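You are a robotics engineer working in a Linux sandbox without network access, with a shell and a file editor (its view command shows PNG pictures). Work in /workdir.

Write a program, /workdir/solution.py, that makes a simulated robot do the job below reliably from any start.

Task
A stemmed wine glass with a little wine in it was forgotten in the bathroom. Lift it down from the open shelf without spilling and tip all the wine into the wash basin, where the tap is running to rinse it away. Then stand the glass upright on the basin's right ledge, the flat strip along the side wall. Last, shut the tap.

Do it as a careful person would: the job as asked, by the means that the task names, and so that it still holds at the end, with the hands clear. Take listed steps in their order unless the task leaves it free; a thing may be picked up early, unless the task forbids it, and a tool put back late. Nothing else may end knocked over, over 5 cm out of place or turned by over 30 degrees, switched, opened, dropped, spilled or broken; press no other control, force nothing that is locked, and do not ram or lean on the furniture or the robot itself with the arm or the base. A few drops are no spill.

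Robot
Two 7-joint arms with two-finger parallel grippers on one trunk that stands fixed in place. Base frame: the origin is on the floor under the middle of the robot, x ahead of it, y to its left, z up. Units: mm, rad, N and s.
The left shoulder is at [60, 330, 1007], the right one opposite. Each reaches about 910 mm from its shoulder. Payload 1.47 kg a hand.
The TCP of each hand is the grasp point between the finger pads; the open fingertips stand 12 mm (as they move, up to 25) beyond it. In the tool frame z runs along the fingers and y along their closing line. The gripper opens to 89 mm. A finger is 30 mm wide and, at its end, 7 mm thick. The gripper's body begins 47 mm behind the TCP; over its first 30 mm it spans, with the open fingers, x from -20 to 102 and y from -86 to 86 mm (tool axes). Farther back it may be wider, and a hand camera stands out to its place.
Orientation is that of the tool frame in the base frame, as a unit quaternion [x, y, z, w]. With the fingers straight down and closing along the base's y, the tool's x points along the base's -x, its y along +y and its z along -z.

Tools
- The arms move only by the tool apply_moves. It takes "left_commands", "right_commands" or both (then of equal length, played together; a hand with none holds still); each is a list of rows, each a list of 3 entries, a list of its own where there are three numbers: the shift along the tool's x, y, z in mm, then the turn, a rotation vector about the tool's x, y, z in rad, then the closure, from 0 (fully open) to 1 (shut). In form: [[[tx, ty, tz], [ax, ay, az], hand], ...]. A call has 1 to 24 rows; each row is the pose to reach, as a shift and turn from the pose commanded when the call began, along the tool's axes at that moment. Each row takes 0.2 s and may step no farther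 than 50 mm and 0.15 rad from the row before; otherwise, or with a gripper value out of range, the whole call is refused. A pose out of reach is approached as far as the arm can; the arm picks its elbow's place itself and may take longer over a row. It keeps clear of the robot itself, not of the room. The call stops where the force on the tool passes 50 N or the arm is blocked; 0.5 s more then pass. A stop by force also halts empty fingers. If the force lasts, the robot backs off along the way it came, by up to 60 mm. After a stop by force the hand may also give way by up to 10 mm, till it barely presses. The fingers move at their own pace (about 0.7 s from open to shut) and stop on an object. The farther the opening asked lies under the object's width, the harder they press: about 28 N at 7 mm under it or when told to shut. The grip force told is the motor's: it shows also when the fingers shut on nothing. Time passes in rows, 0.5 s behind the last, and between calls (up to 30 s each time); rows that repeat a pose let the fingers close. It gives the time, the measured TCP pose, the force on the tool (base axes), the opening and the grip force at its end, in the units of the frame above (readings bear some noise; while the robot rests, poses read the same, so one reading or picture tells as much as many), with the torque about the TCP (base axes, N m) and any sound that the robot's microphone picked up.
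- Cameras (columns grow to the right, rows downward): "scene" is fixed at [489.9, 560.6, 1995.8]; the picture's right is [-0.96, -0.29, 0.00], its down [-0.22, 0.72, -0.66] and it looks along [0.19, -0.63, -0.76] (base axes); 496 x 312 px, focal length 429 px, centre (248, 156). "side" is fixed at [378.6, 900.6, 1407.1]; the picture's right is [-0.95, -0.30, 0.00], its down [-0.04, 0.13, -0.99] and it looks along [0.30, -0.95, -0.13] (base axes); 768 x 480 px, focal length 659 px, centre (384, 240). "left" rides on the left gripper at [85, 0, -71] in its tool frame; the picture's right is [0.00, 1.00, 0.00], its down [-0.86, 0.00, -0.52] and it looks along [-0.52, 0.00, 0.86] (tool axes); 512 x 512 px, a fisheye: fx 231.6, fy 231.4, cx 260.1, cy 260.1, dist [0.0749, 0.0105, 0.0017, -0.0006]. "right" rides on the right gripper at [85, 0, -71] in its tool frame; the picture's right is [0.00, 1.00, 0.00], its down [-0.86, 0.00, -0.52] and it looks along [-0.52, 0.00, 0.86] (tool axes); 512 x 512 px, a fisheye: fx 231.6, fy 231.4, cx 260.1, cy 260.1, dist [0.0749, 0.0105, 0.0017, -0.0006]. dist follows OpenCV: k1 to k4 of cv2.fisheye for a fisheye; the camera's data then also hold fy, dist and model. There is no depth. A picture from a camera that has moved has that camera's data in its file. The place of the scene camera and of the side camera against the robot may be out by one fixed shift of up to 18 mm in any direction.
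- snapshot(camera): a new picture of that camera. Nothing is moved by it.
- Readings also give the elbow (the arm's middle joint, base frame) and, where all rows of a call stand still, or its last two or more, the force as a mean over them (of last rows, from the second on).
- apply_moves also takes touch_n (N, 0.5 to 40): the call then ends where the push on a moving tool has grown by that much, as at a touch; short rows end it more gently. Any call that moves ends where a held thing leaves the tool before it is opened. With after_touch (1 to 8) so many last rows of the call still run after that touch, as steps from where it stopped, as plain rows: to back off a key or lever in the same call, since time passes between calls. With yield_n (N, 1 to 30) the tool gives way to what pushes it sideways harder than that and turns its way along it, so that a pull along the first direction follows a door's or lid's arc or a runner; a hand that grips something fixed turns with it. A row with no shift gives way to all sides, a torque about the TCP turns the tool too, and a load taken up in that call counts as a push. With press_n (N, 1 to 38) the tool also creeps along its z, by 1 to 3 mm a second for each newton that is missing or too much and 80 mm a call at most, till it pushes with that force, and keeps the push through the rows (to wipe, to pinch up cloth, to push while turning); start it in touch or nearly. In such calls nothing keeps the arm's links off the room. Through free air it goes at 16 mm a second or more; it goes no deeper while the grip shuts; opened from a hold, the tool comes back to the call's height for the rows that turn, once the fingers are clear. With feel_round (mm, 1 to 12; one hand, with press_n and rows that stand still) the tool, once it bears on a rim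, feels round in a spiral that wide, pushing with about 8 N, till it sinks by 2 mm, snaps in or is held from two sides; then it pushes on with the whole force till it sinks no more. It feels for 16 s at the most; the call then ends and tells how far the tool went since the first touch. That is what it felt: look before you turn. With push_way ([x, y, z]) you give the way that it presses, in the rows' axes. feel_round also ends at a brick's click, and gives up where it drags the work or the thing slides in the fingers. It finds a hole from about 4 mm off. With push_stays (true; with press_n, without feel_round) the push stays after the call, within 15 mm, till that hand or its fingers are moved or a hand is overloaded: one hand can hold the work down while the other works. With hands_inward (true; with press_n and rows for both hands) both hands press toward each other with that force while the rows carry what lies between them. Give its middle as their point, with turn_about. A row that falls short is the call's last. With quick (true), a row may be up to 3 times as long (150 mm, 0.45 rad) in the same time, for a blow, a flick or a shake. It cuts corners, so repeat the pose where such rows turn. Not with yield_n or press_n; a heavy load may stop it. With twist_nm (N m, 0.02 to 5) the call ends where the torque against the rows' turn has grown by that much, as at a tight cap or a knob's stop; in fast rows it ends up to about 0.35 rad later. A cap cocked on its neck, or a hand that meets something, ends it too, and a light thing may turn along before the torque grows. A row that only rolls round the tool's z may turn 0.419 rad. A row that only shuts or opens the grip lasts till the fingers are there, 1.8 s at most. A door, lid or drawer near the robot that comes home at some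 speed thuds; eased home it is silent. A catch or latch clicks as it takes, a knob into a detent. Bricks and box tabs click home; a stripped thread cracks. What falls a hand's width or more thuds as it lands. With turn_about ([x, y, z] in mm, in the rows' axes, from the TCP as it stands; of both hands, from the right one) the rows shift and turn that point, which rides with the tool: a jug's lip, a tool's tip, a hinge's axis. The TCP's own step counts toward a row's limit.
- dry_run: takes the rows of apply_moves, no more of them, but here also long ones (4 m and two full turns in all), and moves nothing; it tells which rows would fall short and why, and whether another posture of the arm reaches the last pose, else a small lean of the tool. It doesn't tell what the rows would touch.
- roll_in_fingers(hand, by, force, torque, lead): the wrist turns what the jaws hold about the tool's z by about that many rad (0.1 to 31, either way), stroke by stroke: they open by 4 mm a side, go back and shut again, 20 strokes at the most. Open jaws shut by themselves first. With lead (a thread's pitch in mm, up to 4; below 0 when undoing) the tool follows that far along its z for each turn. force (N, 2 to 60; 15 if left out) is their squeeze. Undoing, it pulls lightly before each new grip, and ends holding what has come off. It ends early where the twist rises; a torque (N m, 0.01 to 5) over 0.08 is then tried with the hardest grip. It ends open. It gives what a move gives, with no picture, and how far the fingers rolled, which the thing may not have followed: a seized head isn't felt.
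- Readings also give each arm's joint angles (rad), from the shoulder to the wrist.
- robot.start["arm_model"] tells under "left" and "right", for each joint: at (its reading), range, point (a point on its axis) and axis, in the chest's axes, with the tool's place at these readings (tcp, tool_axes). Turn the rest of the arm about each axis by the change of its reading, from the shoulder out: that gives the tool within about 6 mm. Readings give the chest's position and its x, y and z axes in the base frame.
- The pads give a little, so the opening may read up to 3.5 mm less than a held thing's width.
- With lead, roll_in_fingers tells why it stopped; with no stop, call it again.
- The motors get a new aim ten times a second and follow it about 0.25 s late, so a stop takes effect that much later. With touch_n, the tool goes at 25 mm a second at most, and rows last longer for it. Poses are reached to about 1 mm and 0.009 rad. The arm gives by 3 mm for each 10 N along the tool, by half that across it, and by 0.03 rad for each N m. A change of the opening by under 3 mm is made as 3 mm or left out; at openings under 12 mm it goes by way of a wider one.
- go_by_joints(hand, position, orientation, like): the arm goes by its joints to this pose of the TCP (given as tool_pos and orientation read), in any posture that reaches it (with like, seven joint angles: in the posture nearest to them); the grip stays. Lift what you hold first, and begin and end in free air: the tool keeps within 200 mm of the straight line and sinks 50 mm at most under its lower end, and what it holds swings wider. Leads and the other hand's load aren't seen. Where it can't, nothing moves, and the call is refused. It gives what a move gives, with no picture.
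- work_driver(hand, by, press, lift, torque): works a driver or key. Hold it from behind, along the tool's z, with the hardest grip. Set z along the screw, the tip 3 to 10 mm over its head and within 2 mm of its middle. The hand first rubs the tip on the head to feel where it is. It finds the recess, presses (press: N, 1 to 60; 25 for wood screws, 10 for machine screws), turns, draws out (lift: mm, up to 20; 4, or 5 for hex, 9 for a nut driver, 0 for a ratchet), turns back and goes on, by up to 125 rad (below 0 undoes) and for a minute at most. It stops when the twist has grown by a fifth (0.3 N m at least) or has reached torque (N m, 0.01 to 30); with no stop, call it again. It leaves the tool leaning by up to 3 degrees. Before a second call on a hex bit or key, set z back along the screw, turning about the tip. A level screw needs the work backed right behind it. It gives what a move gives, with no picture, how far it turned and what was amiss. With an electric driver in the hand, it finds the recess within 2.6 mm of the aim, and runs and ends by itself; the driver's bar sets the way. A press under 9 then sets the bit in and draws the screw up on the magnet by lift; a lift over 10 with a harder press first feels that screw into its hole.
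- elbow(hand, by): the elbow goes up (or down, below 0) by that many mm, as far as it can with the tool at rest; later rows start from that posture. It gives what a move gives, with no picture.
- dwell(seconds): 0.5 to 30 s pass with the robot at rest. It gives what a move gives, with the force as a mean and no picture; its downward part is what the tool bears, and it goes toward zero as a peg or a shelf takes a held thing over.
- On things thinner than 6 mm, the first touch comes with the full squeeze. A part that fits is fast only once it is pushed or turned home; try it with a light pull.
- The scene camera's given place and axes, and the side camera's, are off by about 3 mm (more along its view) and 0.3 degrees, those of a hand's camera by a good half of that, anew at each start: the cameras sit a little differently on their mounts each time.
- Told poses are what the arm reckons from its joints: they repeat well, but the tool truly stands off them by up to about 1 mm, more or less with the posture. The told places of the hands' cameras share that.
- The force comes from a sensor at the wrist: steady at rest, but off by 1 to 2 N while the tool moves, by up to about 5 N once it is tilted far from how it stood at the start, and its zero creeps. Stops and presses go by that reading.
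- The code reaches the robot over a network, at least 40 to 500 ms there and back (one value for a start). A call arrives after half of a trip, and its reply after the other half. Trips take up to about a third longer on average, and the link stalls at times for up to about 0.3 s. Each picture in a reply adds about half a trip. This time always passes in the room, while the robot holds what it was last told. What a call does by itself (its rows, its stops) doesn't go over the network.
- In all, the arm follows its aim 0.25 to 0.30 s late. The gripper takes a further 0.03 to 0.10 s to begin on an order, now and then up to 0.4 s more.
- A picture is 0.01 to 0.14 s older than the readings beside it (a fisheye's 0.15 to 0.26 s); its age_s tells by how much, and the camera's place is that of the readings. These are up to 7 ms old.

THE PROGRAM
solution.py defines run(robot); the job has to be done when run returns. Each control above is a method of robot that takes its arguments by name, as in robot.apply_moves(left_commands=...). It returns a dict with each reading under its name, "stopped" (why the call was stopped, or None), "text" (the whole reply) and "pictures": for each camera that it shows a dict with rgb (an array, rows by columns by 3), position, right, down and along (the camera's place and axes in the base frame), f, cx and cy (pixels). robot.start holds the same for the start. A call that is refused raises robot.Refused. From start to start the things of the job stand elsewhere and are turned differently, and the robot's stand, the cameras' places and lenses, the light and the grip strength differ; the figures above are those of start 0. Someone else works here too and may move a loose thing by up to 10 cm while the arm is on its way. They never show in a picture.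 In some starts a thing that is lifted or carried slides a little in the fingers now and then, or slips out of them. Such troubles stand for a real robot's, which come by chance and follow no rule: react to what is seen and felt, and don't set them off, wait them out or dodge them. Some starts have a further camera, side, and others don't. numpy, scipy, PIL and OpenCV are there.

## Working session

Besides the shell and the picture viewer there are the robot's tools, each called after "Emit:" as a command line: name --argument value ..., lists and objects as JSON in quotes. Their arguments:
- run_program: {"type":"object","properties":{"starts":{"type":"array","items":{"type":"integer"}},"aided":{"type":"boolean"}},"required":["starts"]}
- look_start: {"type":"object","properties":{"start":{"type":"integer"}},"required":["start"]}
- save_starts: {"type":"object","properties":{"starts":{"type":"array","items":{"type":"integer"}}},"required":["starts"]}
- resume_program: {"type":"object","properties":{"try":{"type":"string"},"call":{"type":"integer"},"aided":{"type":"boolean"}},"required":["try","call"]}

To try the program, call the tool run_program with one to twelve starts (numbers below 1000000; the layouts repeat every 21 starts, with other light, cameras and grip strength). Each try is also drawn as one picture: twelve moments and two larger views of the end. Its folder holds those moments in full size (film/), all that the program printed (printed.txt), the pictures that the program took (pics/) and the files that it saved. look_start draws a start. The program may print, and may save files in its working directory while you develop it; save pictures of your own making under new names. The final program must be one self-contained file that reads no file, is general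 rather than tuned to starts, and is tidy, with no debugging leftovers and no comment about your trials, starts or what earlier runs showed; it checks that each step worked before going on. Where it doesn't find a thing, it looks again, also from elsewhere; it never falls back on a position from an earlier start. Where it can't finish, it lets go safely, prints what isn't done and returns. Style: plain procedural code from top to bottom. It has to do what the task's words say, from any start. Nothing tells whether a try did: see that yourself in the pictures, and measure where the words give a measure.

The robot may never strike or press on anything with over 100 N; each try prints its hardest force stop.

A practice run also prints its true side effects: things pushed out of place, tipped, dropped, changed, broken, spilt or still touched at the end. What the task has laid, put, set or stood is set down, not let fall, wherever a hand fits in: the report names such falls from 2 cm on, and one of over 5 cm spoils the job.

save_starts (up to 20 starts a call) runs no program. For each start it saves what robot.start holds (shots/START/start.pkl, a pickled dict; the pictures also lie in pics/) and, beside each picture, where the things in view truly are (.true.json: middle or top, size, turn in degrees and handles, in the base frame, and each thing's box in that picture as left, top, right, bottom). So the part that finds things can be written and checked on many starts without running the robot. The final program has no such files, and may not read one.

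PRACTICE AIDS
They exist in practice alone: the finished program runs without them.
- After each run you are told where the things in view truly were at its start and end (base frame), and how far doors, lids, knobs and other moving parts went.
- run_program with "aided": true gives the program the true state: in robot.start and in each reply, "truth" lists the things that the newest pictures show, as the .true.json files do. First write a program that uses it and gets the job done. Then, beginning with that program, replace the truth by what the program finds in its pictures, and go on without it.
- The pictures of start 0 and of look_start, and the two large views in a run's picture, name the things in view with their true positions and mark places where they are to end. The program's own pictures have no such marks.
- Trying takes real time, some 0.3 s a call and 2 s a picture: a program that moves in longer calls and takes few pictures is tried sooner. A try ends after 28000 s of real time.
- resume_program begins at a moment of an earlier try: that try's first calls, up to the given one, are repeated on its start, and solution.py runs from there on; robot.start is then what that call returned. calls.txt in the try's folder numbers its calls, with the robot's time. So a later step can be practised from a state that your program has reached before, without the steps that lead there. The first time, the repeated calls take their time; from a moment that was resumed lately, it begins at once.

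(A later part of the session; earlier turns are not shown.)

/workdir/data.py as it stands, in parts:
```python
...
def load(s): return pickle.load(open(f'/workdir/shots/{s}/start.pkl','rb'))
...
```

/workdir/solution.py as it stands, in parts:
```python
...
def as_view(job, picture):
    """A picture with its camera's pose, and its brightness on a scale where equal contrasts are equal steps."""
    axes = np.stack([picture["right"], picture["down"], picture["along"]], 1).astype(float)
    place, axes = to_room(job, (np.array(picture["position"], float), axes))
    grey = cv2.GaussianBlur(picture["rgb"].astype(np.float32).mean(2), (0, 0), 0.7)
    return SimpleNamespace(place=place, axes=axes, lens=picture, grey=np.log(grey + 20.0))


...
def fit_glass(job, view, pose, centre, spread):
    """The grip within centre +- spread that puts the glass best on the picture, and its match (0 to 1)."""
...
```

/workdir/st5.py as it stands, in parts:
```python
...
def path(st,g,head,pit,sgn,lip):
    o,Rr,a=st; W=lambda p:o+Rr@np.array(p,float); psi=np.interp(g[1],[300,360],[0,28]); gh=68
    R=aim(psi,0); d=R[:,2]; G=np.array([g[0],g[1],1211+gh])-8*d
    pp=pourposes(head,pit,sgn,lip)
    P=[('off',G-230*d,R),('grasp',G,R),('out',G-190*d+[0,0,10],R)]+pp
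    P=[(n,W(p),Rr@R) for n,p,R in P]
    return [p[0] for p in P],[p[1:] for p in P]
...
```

View /workdir/runs/014_start50634/film.png

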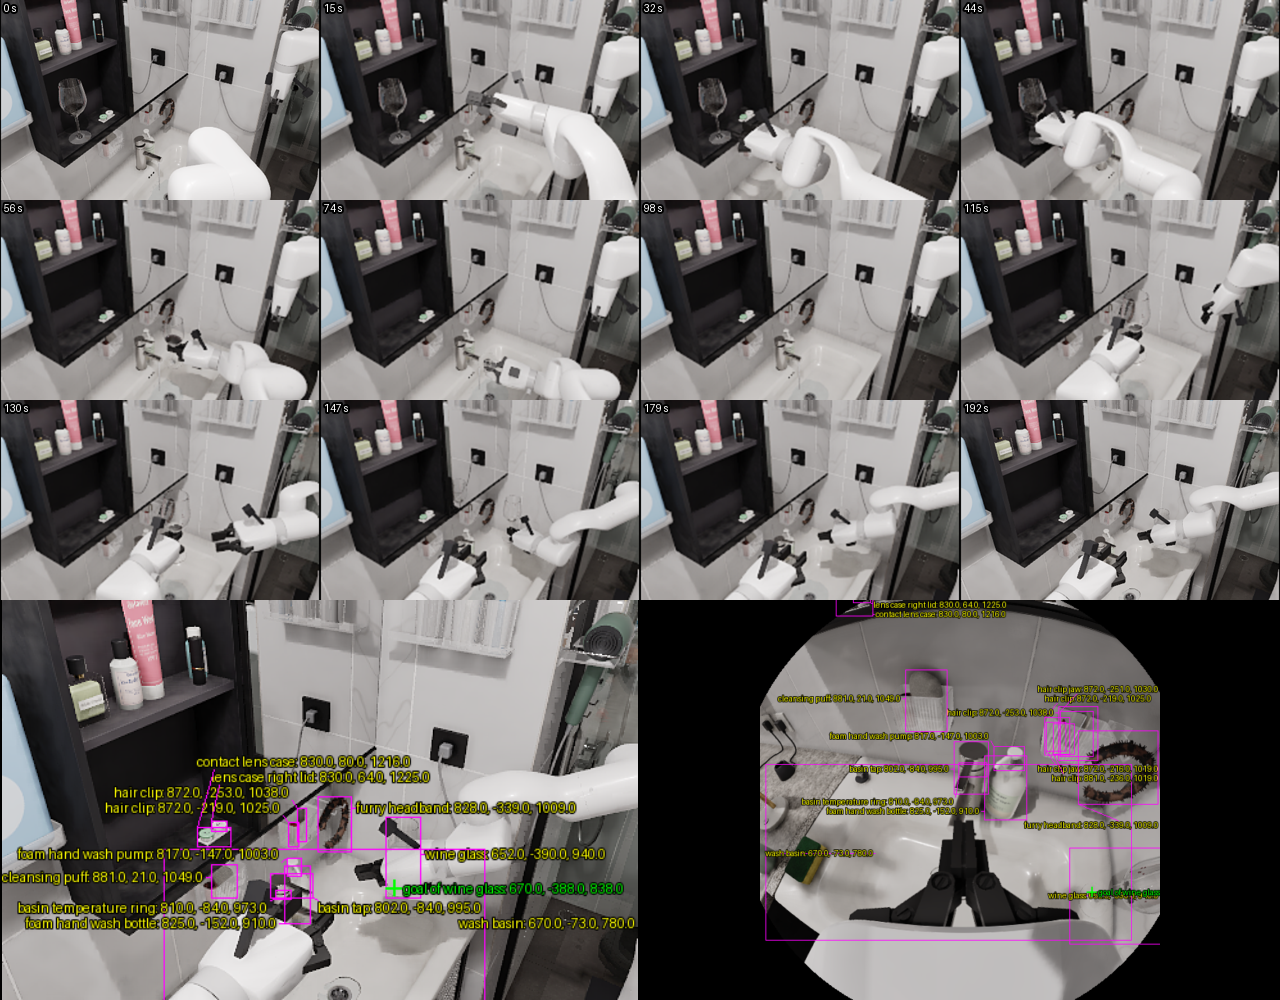

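Emit:
run_program --starts '[94534,96825,99200,101448,103906,106091,108423,110860,113003]'

```text
start 94534: the program ran to its end; ended at 186 s after 88 calls; force stops 0; side effects: none; picture: runs/015_start94534/film.png
truly, at the start (base frame, mm): wine glass middle [826.0, 204.0, 1313.0], turned 111.0 degrees; wash basin middle [670.0, -73.0, 780.0], turned -90.0 degrees; basin's right ledge top [670.0, -388.0, 838.0], turned -90.0 degrees; basin tap middle [805.0, -84.0, 1000.0], turned to 12.0 degrees (shut 0.0, open 25.0); hair dryer cord middle [453.0, -459.0, 1115.0]; hair dryer plug middle [588.0, -437.0, 1245.0], turned -180.0 degrees; hair dryer middle [344.0, -544.0, 1425.0], turned -90.0 degrees; sensor soap dispenser middle [476.0, 380.0, 933.0], turned -90.0 degrees; toothbrush beaker middle [511.0, -415.0, 1538.0], turned -90.0 degrees; make-up mirror head middle [622.0, 480.0, 1048.0], turned to 0.0 degrees (shut 0.0, open 25.0); toothbrush middle [510.0, -415.0, 1584.0], turned -90.0 degrees; toothbrush beaker middle [575.0, -415.0, 1538.0], turned -90.0 degrees; toothbrush middle [574.0, -415.0, 1584.0], turned -90.0 degrees; make-up sponge middle [424.0, 563.0, 857.0]
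truly, at the end (base frame, mm): wine glass middle [649.0, -386.0, 940.0], turned -64.0 degrees; wash basin middle [670.0, -73.0, 780.0], turned -90.0 degrees; basin's right ledge top [670.0, -388.0, 838.0], turned -90.0 degrees; basin tap middle [802.0, -84.0, 995.0], turned to -0.0 degrees (shut 0.0, open 25.0); foam hand wash pump middle [817.0, -147.0, 1003.0], slid to -0.0 (shut 0.0, open 12.0); basin temperature ring middle [810.0, -84.0, 973.0], turned to 0.0 degrees (shut 0.0, open 90.0); hair clip jaw middle [872.0, -216.0, 1019.0], turned to -0.0 degrees (shut 0.0, open 18.0); foam hand wash bottle middle [825.0, -152.0, 910.0], turned -125.0 degrees; hair clip middle [872.0, -219.0, 1025.0], turned 0.0 degrees; hair clip jaw middle [872.0, -251.0, 1030.0], turned to -0.0 degrees (shut 0.0, open 18.0); hair clip middle [872.0, -253.0, 1038.0], turned 0.0 degrees; hair clip middle [881.0, -236.0, 1019.0], turned 0.0 degrees; cleansing puff middle [881.0, 21.0, 1049.0]; lens case right lid middle [830.0, 64.0, 1225.0], turned to -0.0 degrees (shut 0.0, open 120.0); contact lens case middle [830.0, 80.0, 1216.0], turned -90.0 degrees; furry headband middle [828.0, -339.0, 1009.0], turned -90.0 degrees
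truly, parts that move: basin tap turns from 0 (shut) to 25 (open) degrees: 12 at the start, -0 to 12 on the way, -0 at the end; make-up mirror head turns from 0 (shut) to 25 (open) degrees: 0 at the start, 0 to 0 on the way, 0 at the end; lens case left lid turns from 0 (shut) to 120 (open) degrees: -0 at the start, -0 to -0 on the way, -0 at the end; lens case right lid turns from 0 (shut) to 120 (open) degrees: -0 at the start, -0 to -0 on the way, -0 at the end; basin temperature ring turns from 0 (shut) to 90 (open) degrees: 0 at the start, 0 to 0 on the way, 0 at the end; foam hand wash pump slides from 0 (shut) to 12 (open) mm: -0 at the start, -0 to -0 on the way, -0 at the end; hair clip jaw turns from 0 (shut) to 18 (open) degrees: -0 at the start, -0 to -0 on the way, -0 at the end; hair clip jaw turns from 0 (shut) to 18 (open) degrees: -0 at the start, -0 to -0 on the way, -0 at the end
All done.

start 96825: the program ran to its end; ended at 153 s after 84 calls; force stops 0; side effects: none; picture: runs/015_start96825/film.png
truly, at the start (base frame, mm): wine glass middle [830.0, 275.0, 1313.0], turned -95.0 degrees; wash basin middle [670.0, -73.0, 780.0], turned -90.0 degrees; basin's right ledge top [670.0, -388.0, 838.0], turned -90.0 degrees; basin tap middle [805.0, -84.0, 1000.0], turned to 12.0 degrees (shut 0.0, open 25.0); hair dryer cord middle [453.0, -459.0, 1115.0]; hair dryer plug middle [588.0, -437.0, 1245.0], turned -180.0 degrees; hair dryer middle [344.0, -544.0, 1425.0], turned -90.0 degrees; sensor soap dispenser middle [476.0, 380.0, 933.0], turned -90.0 degrees; toothbrush beaker middle [511.0, -415.0, 1538.0], turned -90.0 degrees; make-up mirror head middle [622.0, 480.0, 1048.0], turned to 0.0 degrees (shut 0.0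, open 25.0); toothbrush middle [510.0, -415.0, 1584.0], turned -90.0 degrees; toothbrush beaker middle [575.0, -415.0, 1538.0], turned -90.0 degrees; toothbrush middle [574.0, -415.0, 1584.0], turned -90.0 degrees; make-up sponge middle [424.0, 563.0, 857.0]
truly, at the end (base frame, mm): wine glass middle [652.0, -385.0, 940.0], turned 64.0 degrees; wash basin middle [670.0, -73.0, 780.0], turned -90.0 degrees; basin's right ledge top [670.0, -388.0, 838.0], turned -90.0 degrees; basin tap middle [802.0, -84.0, 995.0], turned to -0.0 degrees (shut 0.0, open 25.0); foam hand wash pump middle [817.0, -147.0, 1003.0], slid to -0.0 (shut 0.0, open 12.0); basin temperature ring middle [810.0, -84.0, 973.0], turned to 0.0 degrees (shut 0.0, open 90.0); hand cream tube middle [827.0, -160.0, 1273.0], turned -77.0 degrees; foam hand wash bottle middle [825.0, -152.0, 910.0], turned -125.0 degrees; hair clip jaw middle [872.0, -216.0, 1019.0], turned to -0.0 degrees (shut 0.0, open 18.0); hair clip middle [872.0, -219.0, 1025.0], turned 0.0 degrees; hair clip jaw middle [872.0, -251.0, 1030.0], turned to -0.0 degrees (shut 0.0, open 18.0); hair clip middle [872.0, -253.0, 1038.0], turned 0.0 degrees; hair clip middle [881.0, -236.0, 1019.0], turned 0.0 degrees; cleansing puff middle [881.0, 21.0, 1049.0]; lens case right lid middle [830.0, 64.0, 1225.0], turned to -0.0 degrees (shut 0.0, open 120.0); contact lens case middle [830.0, 80.0, 1216.0], turned -90.0 degrees
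truly, parts that move: basin tap turns from 0 (shut) to 25 (open) degrees: 12 at the start, -0 to 12 on the way, -0 at the end; make-up mirror head turns from 0 (shut) to 25 (open) degrees: 0 at the start, 0 to 0 on the way, 0 at the end; lens case left lid turns from 0 (shut) to 120 (open) degrees: -0 at the start, -0 to -0 on the way, -0 at the end; lens case right lid turns from 0 (shut) to 120 (open) degrees: -0 at the start, -0 to -0 on the way, -0 at the end; basin temperature ring turns from 0 (shut) to 90 (open) degrees: 0 at the start, 0 to 0 on the way, 0 at the end; foam hand wash pump slides from 0 (shut) to 12 (open) mm: -0 at the start, -0 to -0 on the way, -0 at the end; hair clip jaw turns from 0 (shut) to 18 (open) degrees: -0 at the start, -0 to -0 on the way, -0 at the end; sliding mirror slides from 0 (shut) to 310 (open) mm: 0 at the start, 0 to 0 on the way, 0 at the end
All done.

start 99200: the program ran to its end; ended at 165 s after 82 calls; force stops 0; side effects: none; picture: runs/015_start99200/film.png
truly, at the start (base frame, mm): wine glass middle [853.0, 163.0, 1313.0], turned -28.0 degrees; wash basin middle [670.0, -123.0, 780.0], turned -90.0 degrees; basin's right ledge top [670.0, -438.0, 838.0], turned -90.0 degrees; basin tap middle [805.0, -134.0, 1000.0], turned to 12.0 degrees (shut 0.0, open 25.0); hair dryer cord middle [453.0, -509.0, 1115.0]; make-up mirror head middle [622.0, 430.0, 1048.0], turned to 0.0 degrees (shut 0.0, open 25.0); sensor soap dispenser middle [476.0, 330.0, 933.0], turned -90.0 degrees; hair dryer plug middle [588.0, -487.0, 1245.0], turned -180.0 degrees; hair dryer switch middle [324.0, -600.0, 1423.0], slid to -0.0 (shut 0.0, open 16.0); hair dryer middle [344.0, -594.0, 1425.0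], turned -90.0 degrees; toothbrush beaker middle [511.0, -465.0, 1538.0], turned -90.0 degrees; toothbrush middle [510.0, -465.0, 1584.0], turned -90.0 degrees; toothbrush beaker middle [575.0, -465.0, 1538.0], turned -90.0 degrees; make-up sponge middle [424.0, 513.0, 857.0]; make-up mirror light button middle [589.0, 423.0, 855.0], slid to -0.0 (shut 0.0, open 2.0); sponge middle [560.0, 185.0, 854.0]
truly, at the end (base frame, mm): wine glass middle [651.0, -440.0, 940.0], turned 153.0 degrees; wash basin middle [670.0, -123.0, 780.0], turned -90.0 degrees; basin's right ledge top [670.0, -438.0, 838.0], turned -90.0 degrees; basin tap middle [802.0, -134.0, 995.0], turned to -0.0 degrees (shut 0.0, open 25.0); basin temperature ring middle [810.0, -134.0, 973.0], turned to 0.0 degrees (shut 0.0, open 90.0); foam hand wash pump middle [817.0, -197.0, 1003.0], slid to -0.0 (shut 0.0, open 12.0); lens case right lid middle [830.0, 14.0, 1225.0], turned to -0.0 degrees (shut 0.0, open 120.0); contact lens case middle [830.0, 30.0, 1216.0], turned -90.0 degrees; cleansing puff middle [881.0, -29.0, 1049.0]; lens case left lid middle [830.0, 46.0, 1225.0], turned to -0.0 degrees (shut 0.0, open 120.0); hair roller middle [877.0, 12.0, 1026.0], turned -90.0 degrees; foam hand wash bottle middle [825.0, -202.0, 910.0], turned -125.0 degrees; hair clip jaw middle [872.0, -266.0, 1019.0], turned to -0.0 degrees (shut 0.0, open 18.0); hair clip middle [872.0, -269.0, 1025.0], turned 0.0 degrees; make-up mirror head middle [622.0, 430.0, 1048.0], turned to 0.0 degrees (shut 0.0, open 25.0); hair clip jaw middle [872.0, -301.0, 1030.0], turned to -0.0 degrees (shut 0.0, open 18.0)
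truly, parts that move: basin tap turns from 0 (shut) to 25 (open) degrees: 12 at the start, -0 to 12 on the way, -0 at the end; make-up mirror head turns from 0 (shut) to 25 (open) degrees: 0 at the start, 0 to 0 on the way, 0 at the end; hair dryer switch slides from 0 (shut) to 16 (open) mm: -0 at the start, -0 to -0 on the way, -0 at the end; make-up mirror light button slides from 0 (shut) to 2 (open) mm: -0 at the start, -0 to -0 on the way, -0 at the end; lens case left lid turns from 0 (shut) to 120 (open) degrees: -0 at the start, -0 to -0 on the way, -0 at the end; lens case right lid turns from 0 (shut) to 120 (open) degrees: -0 at the start, -0 to -0 on the way, -0 at the end; basin temperature ring turns from 0 (shut) to 90 (open) degrees: 0 at the start, 0 to 0 on the way, 0 at the end; foam hand wash pump slides from 0 (shut) to 12 (open) mm: -0 at the start, -0 to -0 on the way, -0 at the end
All done.

start 101448: the program ran to its end; ended at 184 s after 84 calls; force stops 0; side effects: none; picture: runs/015_start101448/film.png
truly, at the start (base frame, mm): wine glass middle [859.0, 197.0, 1314.0], turned 41.0 degrees; wash basin middle [670.0, -123.0, 780.0], turned -90.0 degrees; basin's right ledge top [670.0, -438.0, 838.0], turned -90.0 degrees; basin tap middle [805.0, -134.0, 1000.0], turned to 12.0 degrees (shut 0.0, open 25.0); hair dryer cord middle [453.0, -509.0, 1115.0]; hair dryer plug middle [588.0, -487.0, 1245.0], turned -180.0 degrees; hair dryer switch middle [324.0, -600.0, 1423.0], slid to -0.0 (shut 0.0, open 16.0); sensor soap dispenser middle [476.0, 330.0, 933.0], turned -90.0 degrees; make-up mirror head middle [622.0, 430.0, 1048.0], turned to 0.0 degrees (shut 0.0, open 25.0); hair dryer middle [344.0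, -594.0, 1425.0], turned -90.0 degrees; toothbrush beaker middle [511.0, -465.0, 1538.0], turned -90.0 degrees; toothbrush middle [510.0, -465.0, 1584.0], turned -90.0 degrees; toothbrush beaker middle [575.0, -465.0, 1538.0], turned -90.0 degrees; make-up sponge middle [424.0, 513.0, 857.0]; toothbrush middle [574.0, -465.0, 1584.0], turned -90.0 degrees
truly, at the end (base frame, mm): wine glass middle [648.0, -441.0, 940.0], turned -147.0 degrees; wash basin middle [670.0, -123.0, 780.0], turned -90.0 degrees; basin's right ledge top [670.0, -438.0, 838.0], turned -90.0 degrees; basin tap middle [802.0, -134.0, 995.0], turned to -0.0 degrees (shut 0.0, open 25.0); basin temperature ring middle [810.0, -134.0, 973.0], turned to 0.0 degrees (shut 0.0, open 90.0); foam hand wash pump middle [817.0, -197.0, 1003.0], slid to -0.0 (shut 0.0, open 12.0); lens case right lid middle [830.0, 14.0, 1225.0], turned to -0.0 degrees (shut 0.0, open 120.0); cleansing puff middle [881.0, -29.0, 1049.0]; contact lens case middle [830.0, 30.0, 1216.0], turned -90.0 degrees; hair roller middle [877.0, 12.0, 1026.0], turned -90.0 degrees; lens case left lid middle [830.0, 46.0, 1225.0], turned to -0.0 degrees (shut 0.0, open 120.0); foam hand wash bottle middle [825.0, -202.0, 910.0], turned -125.0 degrees; hair clip jaw middle [872.0, -266.0, 1019.0], turned to -0.0 degrees (shut 0.0, open 18.0); hair clip middle [872.0, -269.0, 1025.0], turned 0.0 degrees; make-up mirror head middle [622.0, 430.0, 1048.0], turned to 0.0 degrees (shut 0.0, open 25.0); hair clip jaw middle [872.0, -301.0, 1030.0], turned to -0.0 degrees (shut 0.0, open 18.0)
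truly, parts that move: basin tap turns from 0 (shut) to 25 (open) degrees: 12 at the start, -0 to 12 on the way, -0 at the end; hair dryer switch slides from 0 (shut) to 16 (open) mm: -0 at the start, -0 to -0 on the way, -0 at the end; make-up mirror head turns from 0 (shut) to 25 (open) degrees: 0 at the start, 0 to 0 on the way, 0 at the end; lens case left lid turns from 0 (shut) to 120 (open) degrees: -0 at the start, -0 to -0 on the way, -0 at the end; lens case right lid turns from 0 (shut) to 120 (open) degrees: -0 at the start, -0 to -0 on the way, -0 at the end; basin temperature ring turns from 0 (shut) to 90 (open) degrees: 0 at the start, 0 to 0 on the way, 0 at the end; foam hand wash pump slides from 0 (shut) to 12 (open) mm: -0 at the start, -0 to -0 on the way, -0 at the end; vanity door turns from 0 (shut) to 100 (open) degrees: 0 at the start, 0 to 0 on the way, 0 at the end
All done.

start 103906: the program ran to its end; ended at 191 s after 88 calls; force stops 0; side effects: none; picture: runs/015_start103906/film.png
truly, at the start (base frame, mm): wine glass middle [857.0, 224.0, 1313.0], turned 12.0 degrees; wash basin middle [670.0, -73.0, 780.0], turned -90.0 degrees; basin's right ledge top [670.0, -388.0, 838.0], turned -90.0 degrees; basin tap middle [805.0, -84.0, 1000.0], turned to 12.0 degrees (shut 0.0, open 25.0); hair dryer cord middle [453.0, -459.0, 1115.0]; hair dryer plug middle [588.0, -437.0, 1245.0], turned -180.0 degrees; hair dryer middle [344.0, -544.0, 1425.0], turned -90.0 degrees; sensor soap dispenser middle [476.0, 380.0, 933.0], turned -90.0 degrees; toothbrush beaker middle [511.0, -415.0, 1538.0], turned -90.0 degrees; make-up mirror head middle [622.0, 480.0, 1048.0], turned to 0.0 degrees (shut 0.0,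 open 25.0); toothbrush middle [510.0, -415.0, 1584.0], turned -90.0 degrees; toothbrush beaker middle [575.0, -415.0, 1538.0], turned -90.0 degrees; toothbrush middle [574.0, -415.0, 1584.0], turned -90.0 degrees; make-up sponge middle [424.0, 563.0, 857.0]
truly, at the end (base frame, mm): wine glass middle [648.0, -385.0, 940.0], turned -170.0 degrees; wash basin middle [670.0, -73.0, 780.0], turned -90.0 degrees; basin's right ledge top [670.0, -388.0, 838.0], turned -90.0 degrees; basin tap middle [802.0, -84.0, 995.0], turned to -0.0 degrees (shut 0.0, open 25.0); foam hand wash pump middle [817.0, -147.0, 1003.0], slid to -0.0 (shut 0.0, open 12.0); basin temperature ring middle [810.0, -84.0, 973.0], turned to 0.0 degrees (shut 0.0, open 90.0); foam hand wash bottle middle [825.0, -152.0, 910.0], turned -125.0 degrees; hair clip jaw middle [872.0, -216.0, 1019.0], turned to -0.0 degrees (shut 0.0, open 18.0); hair clip middle [872.0, -219.0, 1025.0], turned 0.0 degrees; hair clip jaw middle [872.0, -251.0, 1030.0], turned to -0.0 degrees (shut 0.0, open 18.0); hair clip middle [872.0, -253.0, 1038.0], turned 0.0 degrees; hair clip middle [881.0, -236.0, 1019.0], turned 0.0 degrees; cleansing puff middle [881.0, 21.0, 1049.0]; lens case right lid middle [830.0, 64.0, 1225.0], turned to -0.0 degrees (shut 0.0, open 120.0); contact lens case middle [830.0, 80.0, 1216.0], turned -90.0 degrees; furry headband middle [828.0, -339.0, 1009.0], turned -90.0 degrees
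truly, parts that move: basin tap turns from 0 (shut) to 25 (open) degrees: 12 at the start, -0 to 12 on the way, -0 at the end; make-up mirror head turns from 0 (shut) to 25 (open) degrees: 0 at the start, 0 to 0 on the way, 0 at the end; lens case left lid turns from 0 (shut) to 120 (open) degrees: -0 at the start, -0 to -0 on the way, -0 at the end; lens case right lid turns from 0 (shut) to 120 (open) degrees: -0 at the start, -0 to -0 on the way, -0 at the end; basin temperature ring turns from 0 (shut) to 90 (open) degrees: 0 at the start, 0 to 0 on the way, 0 at the end; foam hand wash pump slides from 0 (shut) to 12 (open) mm: -0 at the start, -0 to -0 on the way, -0 at the end; vanity door turns from 0 (shut) to 100 (open) degrees: 0 at the start, 0 to 0 on the way, 0 at the end; hair clip jaw turns from 0 (shut) to 18 (open) degrees: -0 at the start, -0 to -0 on the way, -0 at the end
All done.

start 106091: the program ran to its end; ended at 155 s after 84 calls; force stops 0; side effects: none; picture: runs/015_start106091/film.png
truly, at the start (base frame, mm): wine glass middle [829.0, 221.0, 1313.0], turned 149.0 degrees; wash basin middle [670.0, -123.0, 780.0], turned -90.0 degrees; basin's right ledge top [670.0, -438.0, 838.0], turned -90.0 degrees; basin tap middle [805.0, -134.0, 1000.0], turned to 12.0 degrees (shut 0.0, open 25.0); hair dryer cord middle [453.0, -509.0, 1115.0]; hair dryer plug middle [588.0, -487.0, 1245.0], turned -180.0 degrees; sensor soap dispenser middle [476.0, 330.0, 933.0], turned -90.0 degrees; make-up mirror head middle [622.0, 430.0, 1048.0], turned to 0.0 degrees (shut 0.0, open 25.0); hair dryer middle [344.0, -594.0, 1425.0], turned -90.0 degrees; toothbrush beaker middle [511.0, -465.0, 1538.0], turned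 -90.0 degrees; toothbrush middle [510.0, -465.0, 1584.0], turned -90.0 degrees; toothbrush beaker middle [575.0, -465.0, 1538.0], turned -90.0 degrees; make-up sponge middle [424.0, 513.0, 857.0]; toothbrush middle [574.0, -465.0, 1584.0], turned -90.0 degrees
truly, at the end (base frame, mm): wine glass middle [646.0, -432.0, 940.0], turned -57.0 degrees; wash basin middle [670.0, -123.0, 780.0], turned -90.0 degrees; basin's right ledge top [670.0, -438.0, 838.0], turned -90.0 degrees; basin tap middle [802.0, -134.0, 995.0], turned to -0.0 degrees (shut 0.0, open 25.0); basin temperature ring middle [810.0, -134.0, 973.0], turned to 0.0 degrees (shut 0.0, open 90.0); foam hand wash pump middle [817.0, -197.0, 1003.0], slid to -0.0 (shut 0.0, open 12.0); lens case right lid middle [830.0, 14.0, 1225.0], turned to -0.0 degrees (shut 0.0, open 120.0); contact lens case middle [830.0, 30.0, 1216.0], turned -90.0 degrees; cleansing puff middle [881.0, -29.0, 1049.0]; lens case left lid middle [830.0, 46.0, 1225.0], turned to -0.0 degrees (shut 0.0, open 120.0); hair roller middle [877.0, 12.0, 1026.0], turned -90.0 degrees; foam hand wash bottle middle [825.0, -202.0, 910.0], turned -125.0 degrees; hair clip jaw middle [872.0, -266.0, 1019.0], turned to -0.0 degrees (shut 0.0, open 18.0); hair clip middle [872.0, -269.0, 1025.0], turned 0.0 degrees; make-up mirror head middle [622.0, 430.0, 1048.0], turned to 0.0 degrees (shut 0.0, open 25.0); hair clip jaw middle [872.0, -301.0, 1030.0], turned to -0.0 degrees (shut 0.0, open 18.0)
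truly, parts that move: basin tap turns from 0 (shut) to 25 (open) degrees: 12 at the start, -0 to 12 on the way, -0 at the end; make-up mirror head turns from 0 (shut) to 25 (open) degrees: 0 at the start, 0 to 0 on the way, 0 at the end; make-up mirror light button slides from 0 (shut) to 2 (open) mm: -0 at the start, -0 to -0 on the way, -0 at the end; lens case left lid turns from 0 (shut) to 120 (open) degrees: -0 at the start, -0 to -0 on the way, -0 at the end; lens case right lid turns from 0 (shut) to 120 (open) degrees: -0 at the start, -0 to -0 on the way, -0 at the end; basin temperature ring turns from 0 (shut) to 90 (open) degrees: 0 at the start, 0 to 0 on the way, 0 at the end; foam hand wash pump slides from 0 (shut) to 12 (open) mm: -0 at the start, -0 to -0 on the way, -0 at the end; hair clip jaw turns from 0 (shut) to 18 (open) degrees: -0 at the start, -0 to -0 on the way, -0 at the end
All done.

start 108423: the program ran to its end; ended at 161 s after 83 calls; force stops 0; side effects: none; picture: runs/015_start108423/film.png
truly, at the start (base frame, mm): wine glass middle [856.0, 224.0, 1313.0], turned -78.0 degrees; wash basin middle [670.0, -123.0, 780.0], turned -90.0 degrees; basin's right ledge top [670.0, -438.0, 838.0], turned -90.0 degrees; basin tap middle [805.0, -134.0, 1000.0], turned to 12.0 degrees (shut 0.0, open 25.0); hair dryer cord middle [453.0, -509.0, 1115.0]; hair dryer plug middle [588.0, -487.0, 1245.0], turned -180.0 degrees; sensor soap dispenser middle [476.0, 330.0, 933.0], turned -90.0 degrees; make-up mirror head middle [622.0, 430.0, 1048.0], turned to 0.0 degrees (shut 0.0, open 25.0); hair dryer middle [344.0, -594.0, 1425.0], turned -90.0 degrees; toothbrush beaker middle [511.0, -465.0, 1538.0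], turned -90.0 degrees; toothbrush middle [510.0, -465.0, 1584.0], turned -90.0 degrees; toothbrush beaker middle [575.0, -465.0, 1538.0], turned -90.0 degrees; make-up sponge middle [424.0, 513.0, 857.0]; toothbrush middle [574.0, -465.0, 1584.0], turned -90.0 degrees
truly, at the end (base frame, mm): wine glass middle [646.0, -435.0, 940.0], turned 73.0 degrees; wash basin middle [670.0, -123.0, 780.0], turned -90.0 degrees; basin's right ledge top [670.0, -438.0, 838.0], turned -90.0 degrees; basin tap middle [802.0, -134.0, 995.0], turned to -0.0 degrees (shut 0.0, open 25.0); basin temperature ring middle [810.0, -134.0, 973.0], turned to 0.0 degrees (shut 0.0, open 90.0); foam hand wash pump middle [817.0, -197.0, 1003.0], slid to -0.0 (shut 0.0, open 12.0); lens case right lid middle [830.0, 14.0, 1225.0], turned to -0.0 degrees (shut 0.0, open 120.0); contact lens case middle [830.0, 30.0, 1216.0], turned -90.0 degrees; cleansing puff middle [881.0, -29.0, 1049.0]; lens case left lid middle [830.0, 46.0, 1225.0], turned to -0.0 degrees (shut 0.0, open 120.0); hair roller middle [877.0, 12.0, 1026.0], turned -90.0 degrees; foam hand wash bottle middle [825.0, -202.0, 910.0], turned -125.0 degrees; hair clip jaw middle [872.0, -266.0, 1019.0], turned to -0.0 degrees (shut 0.0, open 18.0); hair clip middle [872.0, -269.0, 1025.0], turned 0.0 degrees; make-up mirror head middle [622.0, 430.0, 1048.0], turned to 0.0 degrees (shut 0.0, open 25.0); hair clip jaw middle [872.0, -301.0, 1030.0], turned to -0.0 degrees (shut 0.0, open 18.0)
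truly, parts that move: basin tap turns from 0 (shut) to 25 (open) degrees: 12 at the start, -0 to 12 on the way, -0 at the end; make-up mirror head turns from 0 (shut) to 25 (open) degrees: 0 at the start, 0 to 0 on the way, 0 at the end; lens case left lid turns from 0 (shut) to 120 (open) degrees: -0 at the start, -0 to -0 on the way, -0 at the end; lens case right lid turns from 0 (shut) to 120 (open) degrees: -0 at the start, -0 to -0 on the way, -0 at the end; basin temperature ring turns from 0 (shut) to 90 (open) degrees: 0 at the start, 0 to 0 on the way, 0 at the end; foam hand wash pump slides from 0 (shut) to 12 (open) mm: -0 at the start, -0 to -0 on the way, -0 at the end; hair clip jaw turns from 0 (shut) to 18 (open) degrees: -0 at the start, -0 to -0 on the way, -0 at the end; hair clip jaw turns from 0 (shut) to 18 (open) degrees: -0 at the start, -0 to -0 on the way, -0 at the end
All done.

start 110860: the program ran to its end; ended at 187 s after 83 calls; force stops 0; side effects: none; picture: runs/015_start110860/film.png
truly, at the start (base frame, mm): wine glass middle [853.0, 233.0, 1313.0], turned 92.0 degrees; wash basin middle [670.0, -23.0, 780.0], turned -90.0 degrees; basin's right ledge top [670.0, -338.0, 838.0], turned -90.0 degrees; basin tap middle [805.0, -34.0, 1000.0], turned to 12.0 degrees (shut 0.0, open 25.0); hair dryer cord middle [453.0, -409.0, 1115.0]; hair dryer plug middle [588.0, -387.0, 1245.0], turned -180.0 degrees; hair dryer middle [344.0, -494.0, 1425.0], turned -90.0 degrees; sensor soap dispenser middle [476.0, 430.0, 933.0], turned -90.0 degrees; toothbrush beaker middle [511.0, -365.0, 1538.0], turned -90.0 degrees; toothbrush middle [510.0, -365.0, 1584.0], turned -90.0 degrees; toothbrush beaker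 middle [575.0, -365.0, 1538.0], turned -90.0 degrees; make-up mirror head middle [622.0, 530.0, 1048.0], turned to 0.0 degrees (shut 0.0, open 25.0); toothbrush middle [574.0, -365.0, 1584.0], turned -90.0 degrees; comb middle [328.0, -594.0, 1560.0], turned -90.0 degrees; sponge middle [560.0, 285.0, 854.0]; toothbrush beaker middle [653.0, -365.0, 1538.0], turned -90.0 degrees
truly, at the end (base frame, mm): wine glass middle [652.0, -343.0, 940.0], turned -83.0 degrees; wash basin middle [670.0, -23.0, 780.0], turned -90.0 degrees; basin's right ledge top [670.0, -338.0, 838.0], turned -90.0 degrees; basin tap middle [802.0, -34.0, 995.0], turned to -0.0 degrees (shut 0.0, open 25.0); foam hand wash pump middle [817.0, -97.0, 1003.0], slid to -0.0 (shut 0.0, open 12.0); basin temperature ring middle [810.0, -34.0, 973.0], turned to 0.0 degrees (shut 0.0, open 90.0); hair clip jaw middle [872.0, -166.0, 1019.0], turned to -0.0 degrees (shut 0.0, open 18.0); foam hand wash bottle middle [825.0, -102.0, 910.0], turned -125.0 degrees; hair clip middle [872.0, -169.0, 1025.0], turned 0.0 degrees; hair clip jaw middle [872.0, -201.0, 1030.0], turned to -0.0 degrees (shut 0.0, open 18.0); hair clip middle [872.0, -203.0, 1038.0], turned 0.0 degrees; hair clip middle [881.0, -186.0, 1019.0], turned 0.0 degrees; cleansing puff middle [881.0, 71.0, 1049.0]; lens case right lid middle [830.0, 114.0, 1225.0], turned to -0.0 degrees (shut 0.0, open 120.0); furry headband middle [828.0, -289.0, 1009.0], turned -90.0 degrees; contact lens case middle [830.0, 130.0, 1216.0], turned -90.0 degrees
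truly, parts that move: basin tap turns from 0 (shut) to 25 (open) degrees: 12 at the start, -0 to 12 on the way, -0 at the end; make-up mirror head turns from 0 (shut) to 25 (open) degrees: 0 at the start, 0 to 0 on the way, 0 at the end; lens case left lid turns from 0 (shut) to 120 (open) degrees: -0 at the start, -0 to -0 on the way, -0 at the end; lens case right lid turns from 0 (shut) to 120 (open) degrees: -0 at the start, -0 to -0 on the way, -0 at the end; basin temperature ring turns from 0 (shut) to 90 (open) degrees: 0 at the start, 0 to 0 on the way, 0 at the end; foam hand wash pump slides from 0 (shut) to 12 (open) mm: -0 at the start, -0 to -0 on the way, -0 at the end; hair clip jaw turns from 0 (shut) to 18 (open) degrees: -0 at the start, -0 to -0 on the way, -0 at the end; sliding mirror slides from 0 (shut) to 310 (open) mm: 0 at the start, 0 to 0 on the way, 0 at the end
All done.

start 113003: the program ran to its end; ended at 160 s after 79 calls; force stops 0; side effects: none; picture: runs/015_start113003/film.png
truly, at the start (base frame, mm): wine glass middle [899.0, 279.0, 1313.0], turned -63.0 degrees; wash basin middle [720.0, 27.0, 780.0], turned -90.0 degrees; basin's right ledge top [720.0, -288.0, 838.0], turned -90.0 degrees; basin tap middle [855.0, 16.0, 1000.0], turned to 12.0 degrees (shut 0.0, open 25.0); hair dryer cord middle [503.0, -359.0, 1115.0]; hair dryer middle [394.0, -444.0, 1425.0], turned -90.0 degrees; hair dryer plug middle [638.0, -337.0, 1245.0], turned -180.0 degrees; toothbrush beaker middle [561.0, -315.0, 1538.0], turned -90.0 degrees; sensor soap dispenser middle [526.0, 480.0, 933.0], turned -90.0 degrees; comb middle [378.0, -544.0, 1560.0], turned -90.0 degrees; toothbrush middle [560.0, -315.0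, 1584.0], turned -90.0 degrees; toothbrush beaker middle [625.0, -315.0, 1538.0], turned -90.0 degrees; toothbrush middle [624.0, -315.0, 1584.0], turned -90.0 degrees
truly, at the end (base frame, mm): wine glass middle [695.0, -287.0, 940.0], turned 120.0 degrees; wash basin middle [720.0, 27.0, 780.0], turned -90.0 degrees; basin's right ledge top [720.0, -288.0, 838.0], turned -90.0 degrees; basin tap middle [852.0, 16.0, 995.0], turned to -0.0 degrees (shut 0.0, open 25.0); basin temperature ring middle [860.0, 16.0, 973.0], turned to 0.0 degrees (shut 0.0, open 90.0); foam hand wash pump middle [867.0, -47.0, 1003.0], slid to -0.0 (shut 0.0, open 12.0); lens case right lid middle [880.0, 164.0, 1225.0], turned to -0.0 degrees (shut 0.0, open 120.0); contact lens case middle [880.0, 180.0, 1216.0], turned -90.0 degrees; cleansing puff middle [931.0, 121.0, 1049.0]; lens case left lid middle [880.0, 196.0, 1225.0], turned to -0.0 degrees (shut 0.0, open 120.0); hair roller middle [927.0, 162.0, 1026.0], turned -90.0 degrees; foam hand wash bottle middle [875.0, -52.0, 910.0], turned -125.0 degrees; hair clip jaw middle [922.0, -116.0, 1019.0], turned to -0.0 degrees (shut 0.0, open 18.0); hair clip middle [922.0, -119.0, 1025.0], turned 0.0 degrees; hair clip jaw middle [922.0, -151.0, 1030.0], turned to -0.0 degrees (shut 0.0, open 18.0); hair clip middle [931.0, -136.0, 1019.0], turned 0.0 degrees
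truly, parts that move: basin tap turns from 0 (shut) to 25 (open) degrees: 12 at the start, -0 to 12 on the way, -0 at the end; make-up mirror head turns from 0 (shut) to 25 (open) degrees: 0 at the start, 0 to 0 on the way, 0 at the end; basin temperature ring turns from 0 (shut) to 90 (open) degrees: 0 at the start, 0 to 0 on the way, 0 at the end; vanity door turns from 0 (shut) to 100 (open) degrees: 0 at the start, 0 to 0 on the way, 0 at the end; foam hand wash pump slides from 0 (shut) to 12 (open) mm: -0 at the start, -0 to -0 on the way, -0 at the end; lens case right lid turns from 0 (shut) to 120 (open) degrees: -0 at the start, -0 to -0 on the way, -0 at the end; lens case left lid turns from 0 (shut) to 120 (open) degrees: -0 at the start, -0 to -0 on the way, -0 at the end; fluted glass door turns from 0 (shut) to 88 (open) degrees: 0 at the start, 0 to 0 on the way, 0 at the end
All done.
```

```bash
cd /workdir; ls runs/015_start94534/pics | head -50; cat runs/015_start94534/calls.txt | cut -c1-110 | head -100
```

```text
000_left.json
000_left.png
000_right.json
000_right.png
000_scene.json
000_scene.png
000_side.json
000_side.png
014_left.json
014_left.png
019_left.json
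019_left.png
023_left.json
023_left.png
026_left.json
026_left.png
030_left.json
030_left.png
047_left.json
047_left.png
071_right.json
071_right.png
075_right.json
075_right.png
089_right.json
089_right.png
096_right.json
096_right.png
102_right.json
102_right.png
1 2.5 s apply_moves
2 9.5 s go_by_joints
3 11.3 s go_by_joints
4 13.0 s go_by_joints
5 14.7 s go_by_joints
6 16.6 s go_by_joints
7 18.2 s go_by_joints
8 20.1 s apply_moves
9 21.0 s apply_moves
10 22.2 s dwell
11 22.4 s snapshot
12 24.7 s apply_moves
13 25.7 s apply_moves
14 26.9 s dwell
15 27.1 s snapshot
16 30.1 s apply_moves
17 31.3 s dwell
18 31.5 s snapshot
19 34.1 s apply_moves
20 35.4 s dwell
21 35.6 s snapshot
22 38.1 s apply_moves
23 39.4 s dwell
24 39.6 s snapshot
25 41.6 s apply_moves
26 43.0 s apply_moves
27 44.5 s apply_moves
28 47.4 s apply_moves
29 51.0 s apply_moves
30 55.2 s apply_moves
31 60.7 s apply_moves
32 61.8 s apply_moves
33 67.5 s dwell
34 73.0 s apply_moves
35 74.3 s dwell
36 74.5 s snapshot
37 84.4 s go_by_joints
38 86.8 s go_by_joints
39 88.7 s go_by_joints
40 91.2 s go_by_joints
41 93.0 s go_by_joints
42 95.6 s go_by_joints
43 98.1 s go_by_joints
44 100.5 s go_by_joints
45 102.2 s apply_moves
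46 108.6 s go_by_joints
47 110.2 s go_by_joints
48 111.9 s go_by_joints
49 113.6 s go_by_joints
50 115.2 s go_by_joints
51 116.8 s go_by_joints
52 118.5 s apply_moves
53 119.6 s apply_moves
54 120.8 s dwell
55 121.0 s snapshot
56 123.3 s apply_moves
57 124.5 s dwell
58 124.7 s snapshot
59 127.3 s apply_moves
60 128.7 s apply_moves
61 129.8 s apply_moves
62 131.8 s apply_moves
63 140.3 s go_by_joints
64 142.6 s go_by_joints
65 144.4 s go_by_joints
66 145.5 s apply_moves
67 147.9 s apply_moves
68 149.1 s dwell
69 149.3 s snapshot
70 151.3 s apply_moves
71 156.8 s apply_moves
72 158.6 s apply_moves
73 159.9 s apply_moves
74 161.1 s dwell
75 161.3 s snapshot
76 163.5 s apply_moves
77 165.2 s apply_moves
78 166.9 s apply_moves
79 168.1 s dwell
80 168.3 s snapshot
81 171.2 s apply_moves
82 173.4 s apply_moves
83 175.8 s apply_moves
84 177.0 s dwell
85 180.3 s apply_moves
86 181.6 s dwell
87 183.5 s apply_moves
88 186.0 s apply_moves
```

```bash
cd /workdir; cat > /tmp/sheet.py <<'E'
import glob, os, re
from PIL import Image, ImageDraw
runs = sorted(glob.glob('runs/014_*'))+sorted(glob.glob('runs/015_*'))
tiles=[]
for r in runs:
    calls=[l.split() for l in open(r+'/calls.txt')]
    snaps=[i for i,c in enumerate(calls) if c[-1]=='snapshot']
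    pics=sorted(p for p in glob.glob(r+'/pics/*.png') if not os.path.basename(p).startswith('000'))
    assert len(pics)==len(snaps),(r,len(pics),len(snaps))
    # first long dwell = pour
    t=[float(c[1]) for c in calls]
    pour=[i for i,c in enumerate(calls) if c[-1]=='dwell' and t[i]-t[i-1]>4.9]
    k=[j for j,s in enumerate(snaps) if s>pour[0]][0]
    print(r,len(pics),'pours',len(pour), 'first after pour',k)
    pair=Image.new('RGB',(360,220))
    for n,p in enumerate((pics[k-1],pics[k])):
        pair.paste(Image.open(p).crop((150,20,370,290)).resize((180,220)),(180*n,0))
    ImageDraw.Draw(pair).text((3,3),r[9:],fill=(255,255,0))
    tiles.append(pair)
W=4;H=(len(tiles)+W-1)//W
s=Image.new('RGB',(W*366,H*224),(0,60,120))
for i,t in enumerate(tiles): s.paste(t,((i%W)*366,(i//W)*224))
s.save('/tmp/before_after.png')
E
python3 /tmp/sheet.py; md5sum solution.py; grep -L "All done" runs/01[45]_*/printed.txt
```

```text
runs/014_start50634 11 pours 1 first after pour 5
runs/014_start53512 11 pours 1 first after pour 5
runs/014_start56390 11 pours 1 first after pour 5
runs/014_start59268 11 pours 1 first after pour 5
runs/014_start62146 11 pours 1 first after pour 5
runs/014_start65024 11 pours 1 first after pour 5
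runs/014_start67902 11 pours 1 first after pour 5
runs/014_start70780 11 pours 1 first after pour 5
runs/014_start73658 11 pours 1 first after pour 5
runs/014_start76536 11 pours 1 first after pour 5
runs/014_start82292 9 pours 1 first after pour 5
runs/014_start88048 11 pours 1 first after pour 5
runs/015_start101448 11 pours 1 first after pour 5
runs/015_start103906 11 pours 1 first after pour 5
runs/015_start106091 11 pours 1 first after pour 5
runs/015_start108423 11 pours 1 first after pour 5
runs/015_start110860 11 pours 1 first after pour 5
runs/015_start113003 11 pours 1 first after pour 5
runs/015_start94534 11 pours 1 first after pour 5
runs/015_start96825 11 pours 1 first after pour 5
runs/015_start99200 11 pours 1 first after pour 5
f0f31dd0c703b87dd0a1dbfc0ade5b6b  solution.py
```

View /tmp/before_after.png

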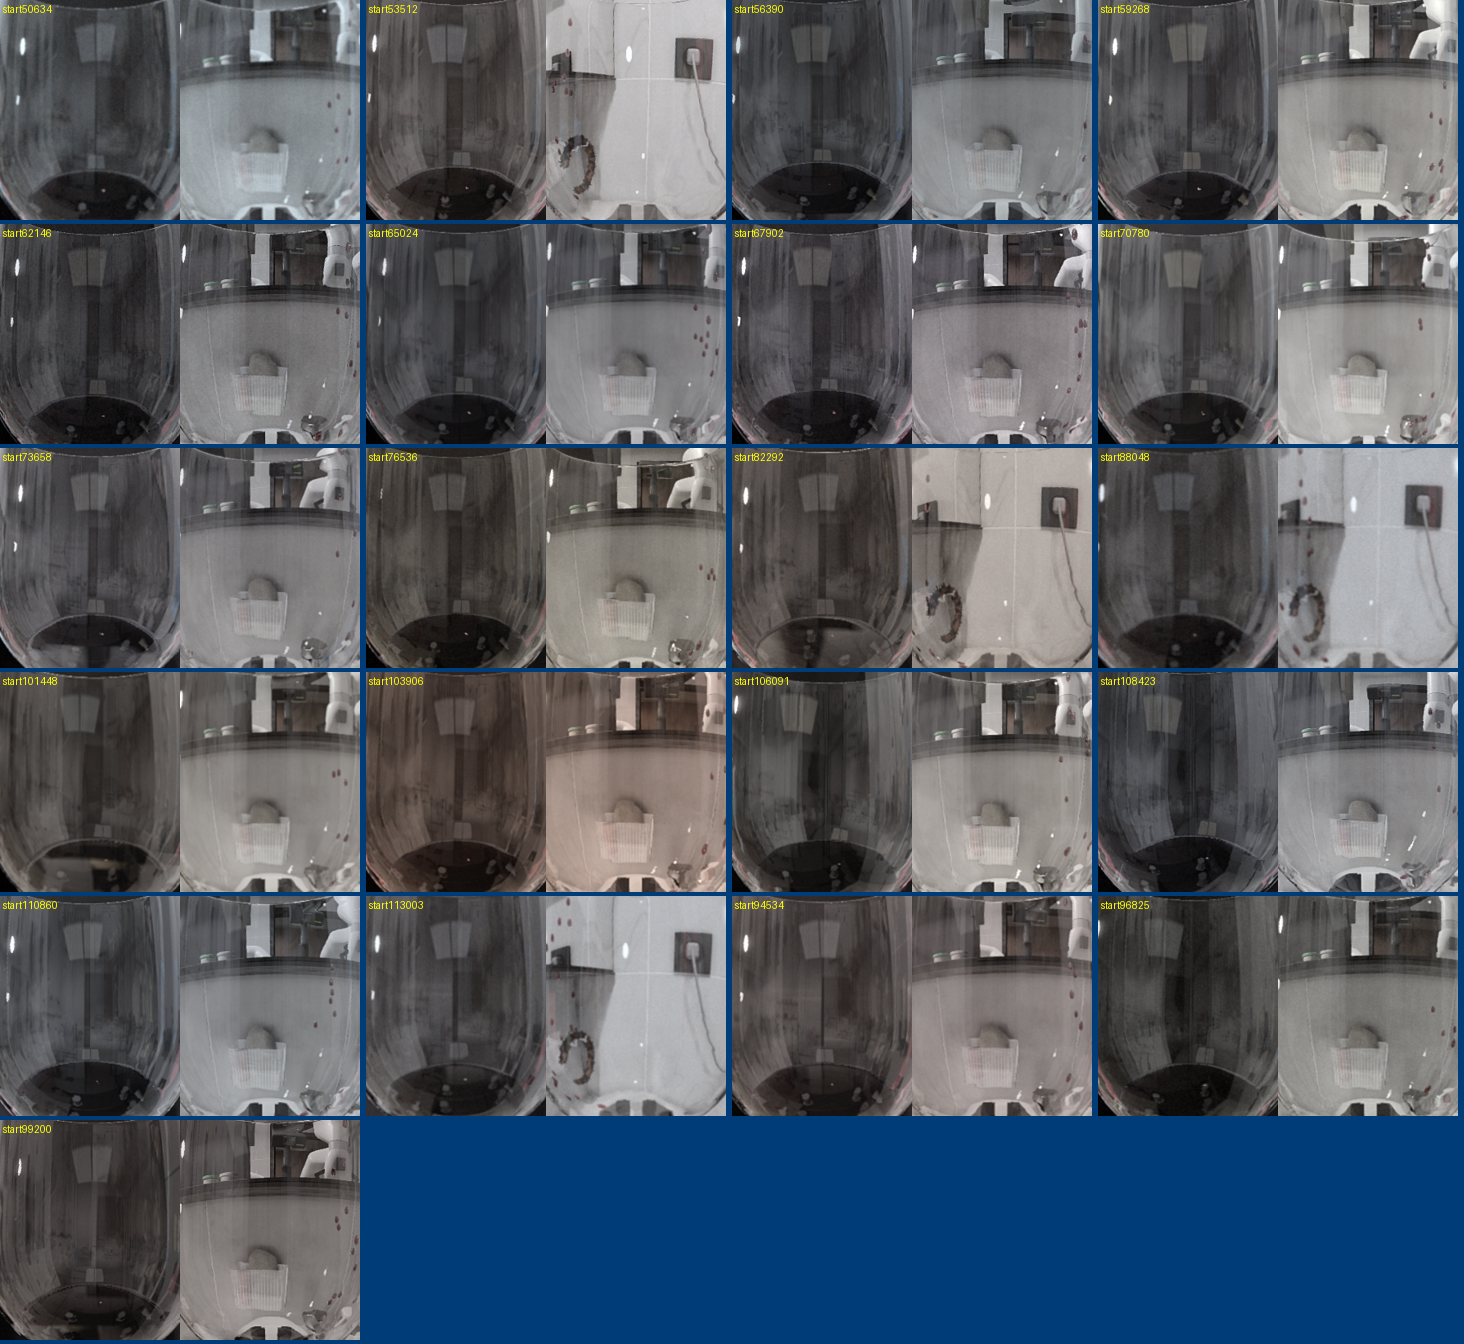

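```bash
cd /workdir; cat runs/015_start108423/pics/$(ls runs/015_start108423/pics | grep -v '^000' | grep json | head -1); echo; cat > /tmp/slide.py <<'E'
import glob, os, json, sys
import numpy as np
from PIL import Image
from types import SimpleNamespace
sys.path.insert(0,'/workdir')
import solution as S
job=SimpleNamespace(origin=np.zeros(3),yaw=0.0,chance=np.random.default_rng(0))
C=np.array([[0,1,0],[-0.86,0,-0.52],[-0.52,0,0.86]],float); C/=np.linalg.norm(C,axis=1,keepdims=True)
def grip(p,lean):
    d=json.load(open(p[:-4]+'.json'))
    d['rgb']=np.array(Image.open(p).convert('RGB'))
    v=S.as_view(job,d)
    axes=v.axes@C
    pose=(v.place-axes@np.array([85,0,-71.]),axes)
    return S.fit_glass(job,v,pose,np.array([58.,5,0,lean]),(32.,19.,5.,8.))
for r in sorted(glob.glob('runs/014_*'))+sorted(glob.glob('runs/015_*')):
    pics=sorted(p for p in glob.glob(r+'/pics/*.png') if not os.path.basename(p).startswith('000'))
    out=[grip(pics[4],0),grip(pics[5],0)]
    if len(pics)==11: out+= [grip(pics[8],-10)]
    print(r[9:], *[f"h{g[0]:.0f} a{g[1]:.0f} m{m:.2f} |" for g,m in out])
E
python3 /tmp/slide.py; rm -rf __pycache__; md5sum solution.py
```

```text
{"position": [505.6, 137.9, 1375.9], "right": [0.0003, -1.0, 0.0024], "down": [-0.5175, -0.0021, -0.8557], "along": [0.8557, -0.0009, -0.5175], "f": 231.6, "cx": 260.1, "cy": 260.1, "fy": 231.4, "dist": [0.0749, 0.0105, 0.0017, -0.0006], "model": "fisheye", "age_s": 0.22}
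start50634 h78 a2 m0.75 | h79 a4 m0.68 | h35 a6 m0.51 |
start53512 h77 a2 m0.72 | h75 a-0 m0.56 | h43 a10 m0.51 |
start56390 h75 a2 m0.72 | h75 a0 m0.61 | h42 a6 m0.56 |
start59268 h77 a3 m0.68 | h76 a5 m0.58 | h45 a13 m0.53 |
start62146 h78 a3 m0.68 | h79 a3 m0.55 | h48 a6 m0.57 |
start65024 h78 a4 m0.74 | h78 a2 m0.59 | h41 a9 m0.46 |
start67902 h78 a4 m0.69 | h79 a0 m0.55 | h45 a12 m0.53 |
start70780 h79 a4 m0.75 | h82 a-1 m0.48 | h42 a8 m0.54 |
start73658 h76 a3 m0.75 | h79 a2 m0.55 | h47 a5 m0.57 |
start76536 h77 a4 m0.74 | h82 a2 m0.67 | h46 a9 m0.57 |
start82292 h75 a2 m0.69 | h76 a2 m0.65 |
start88048 h76 a-1 m0.72 | h76 a1 m0.61 | h45 a9 m0.55 |
start101448 h77 a1 m0.77 | h77 a3 m0.64 | h39 a8 m0.51 |
start103906 h76 a2 m0.63 | h76 a1 m0.60 | h45 a11 m0.54 |
start106091 h78 a2 m0.74 | h79 a1 m0.59 | h46 a15 m0.56 |
start108423 h74 a1 m0.67 | h72 a2 m0.61 | h49 a10 m0.58 |
start110860 h77 a3 m0.69 | h79 a5 m0.62 | h41 a10 m0.53 |
start113003 h74 a3 m0.74 | h73 a2 m0.57 | h34 a6 m0.48 |
start94534 h76 a1 m0.79 | h77 a1 m0.53 | h44 a13 m0.51 |
start96825 h75 a0 m0.76 | h77 a2 m0.64 | h38 a8 m0.50 |
start99200 h74 a1 m0.77 | h75 a2 m0.58 | h40 a7 m0.53 |
f0f31dd0c703b87dd0a1dbfc0ade5b6b  solution.py
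```

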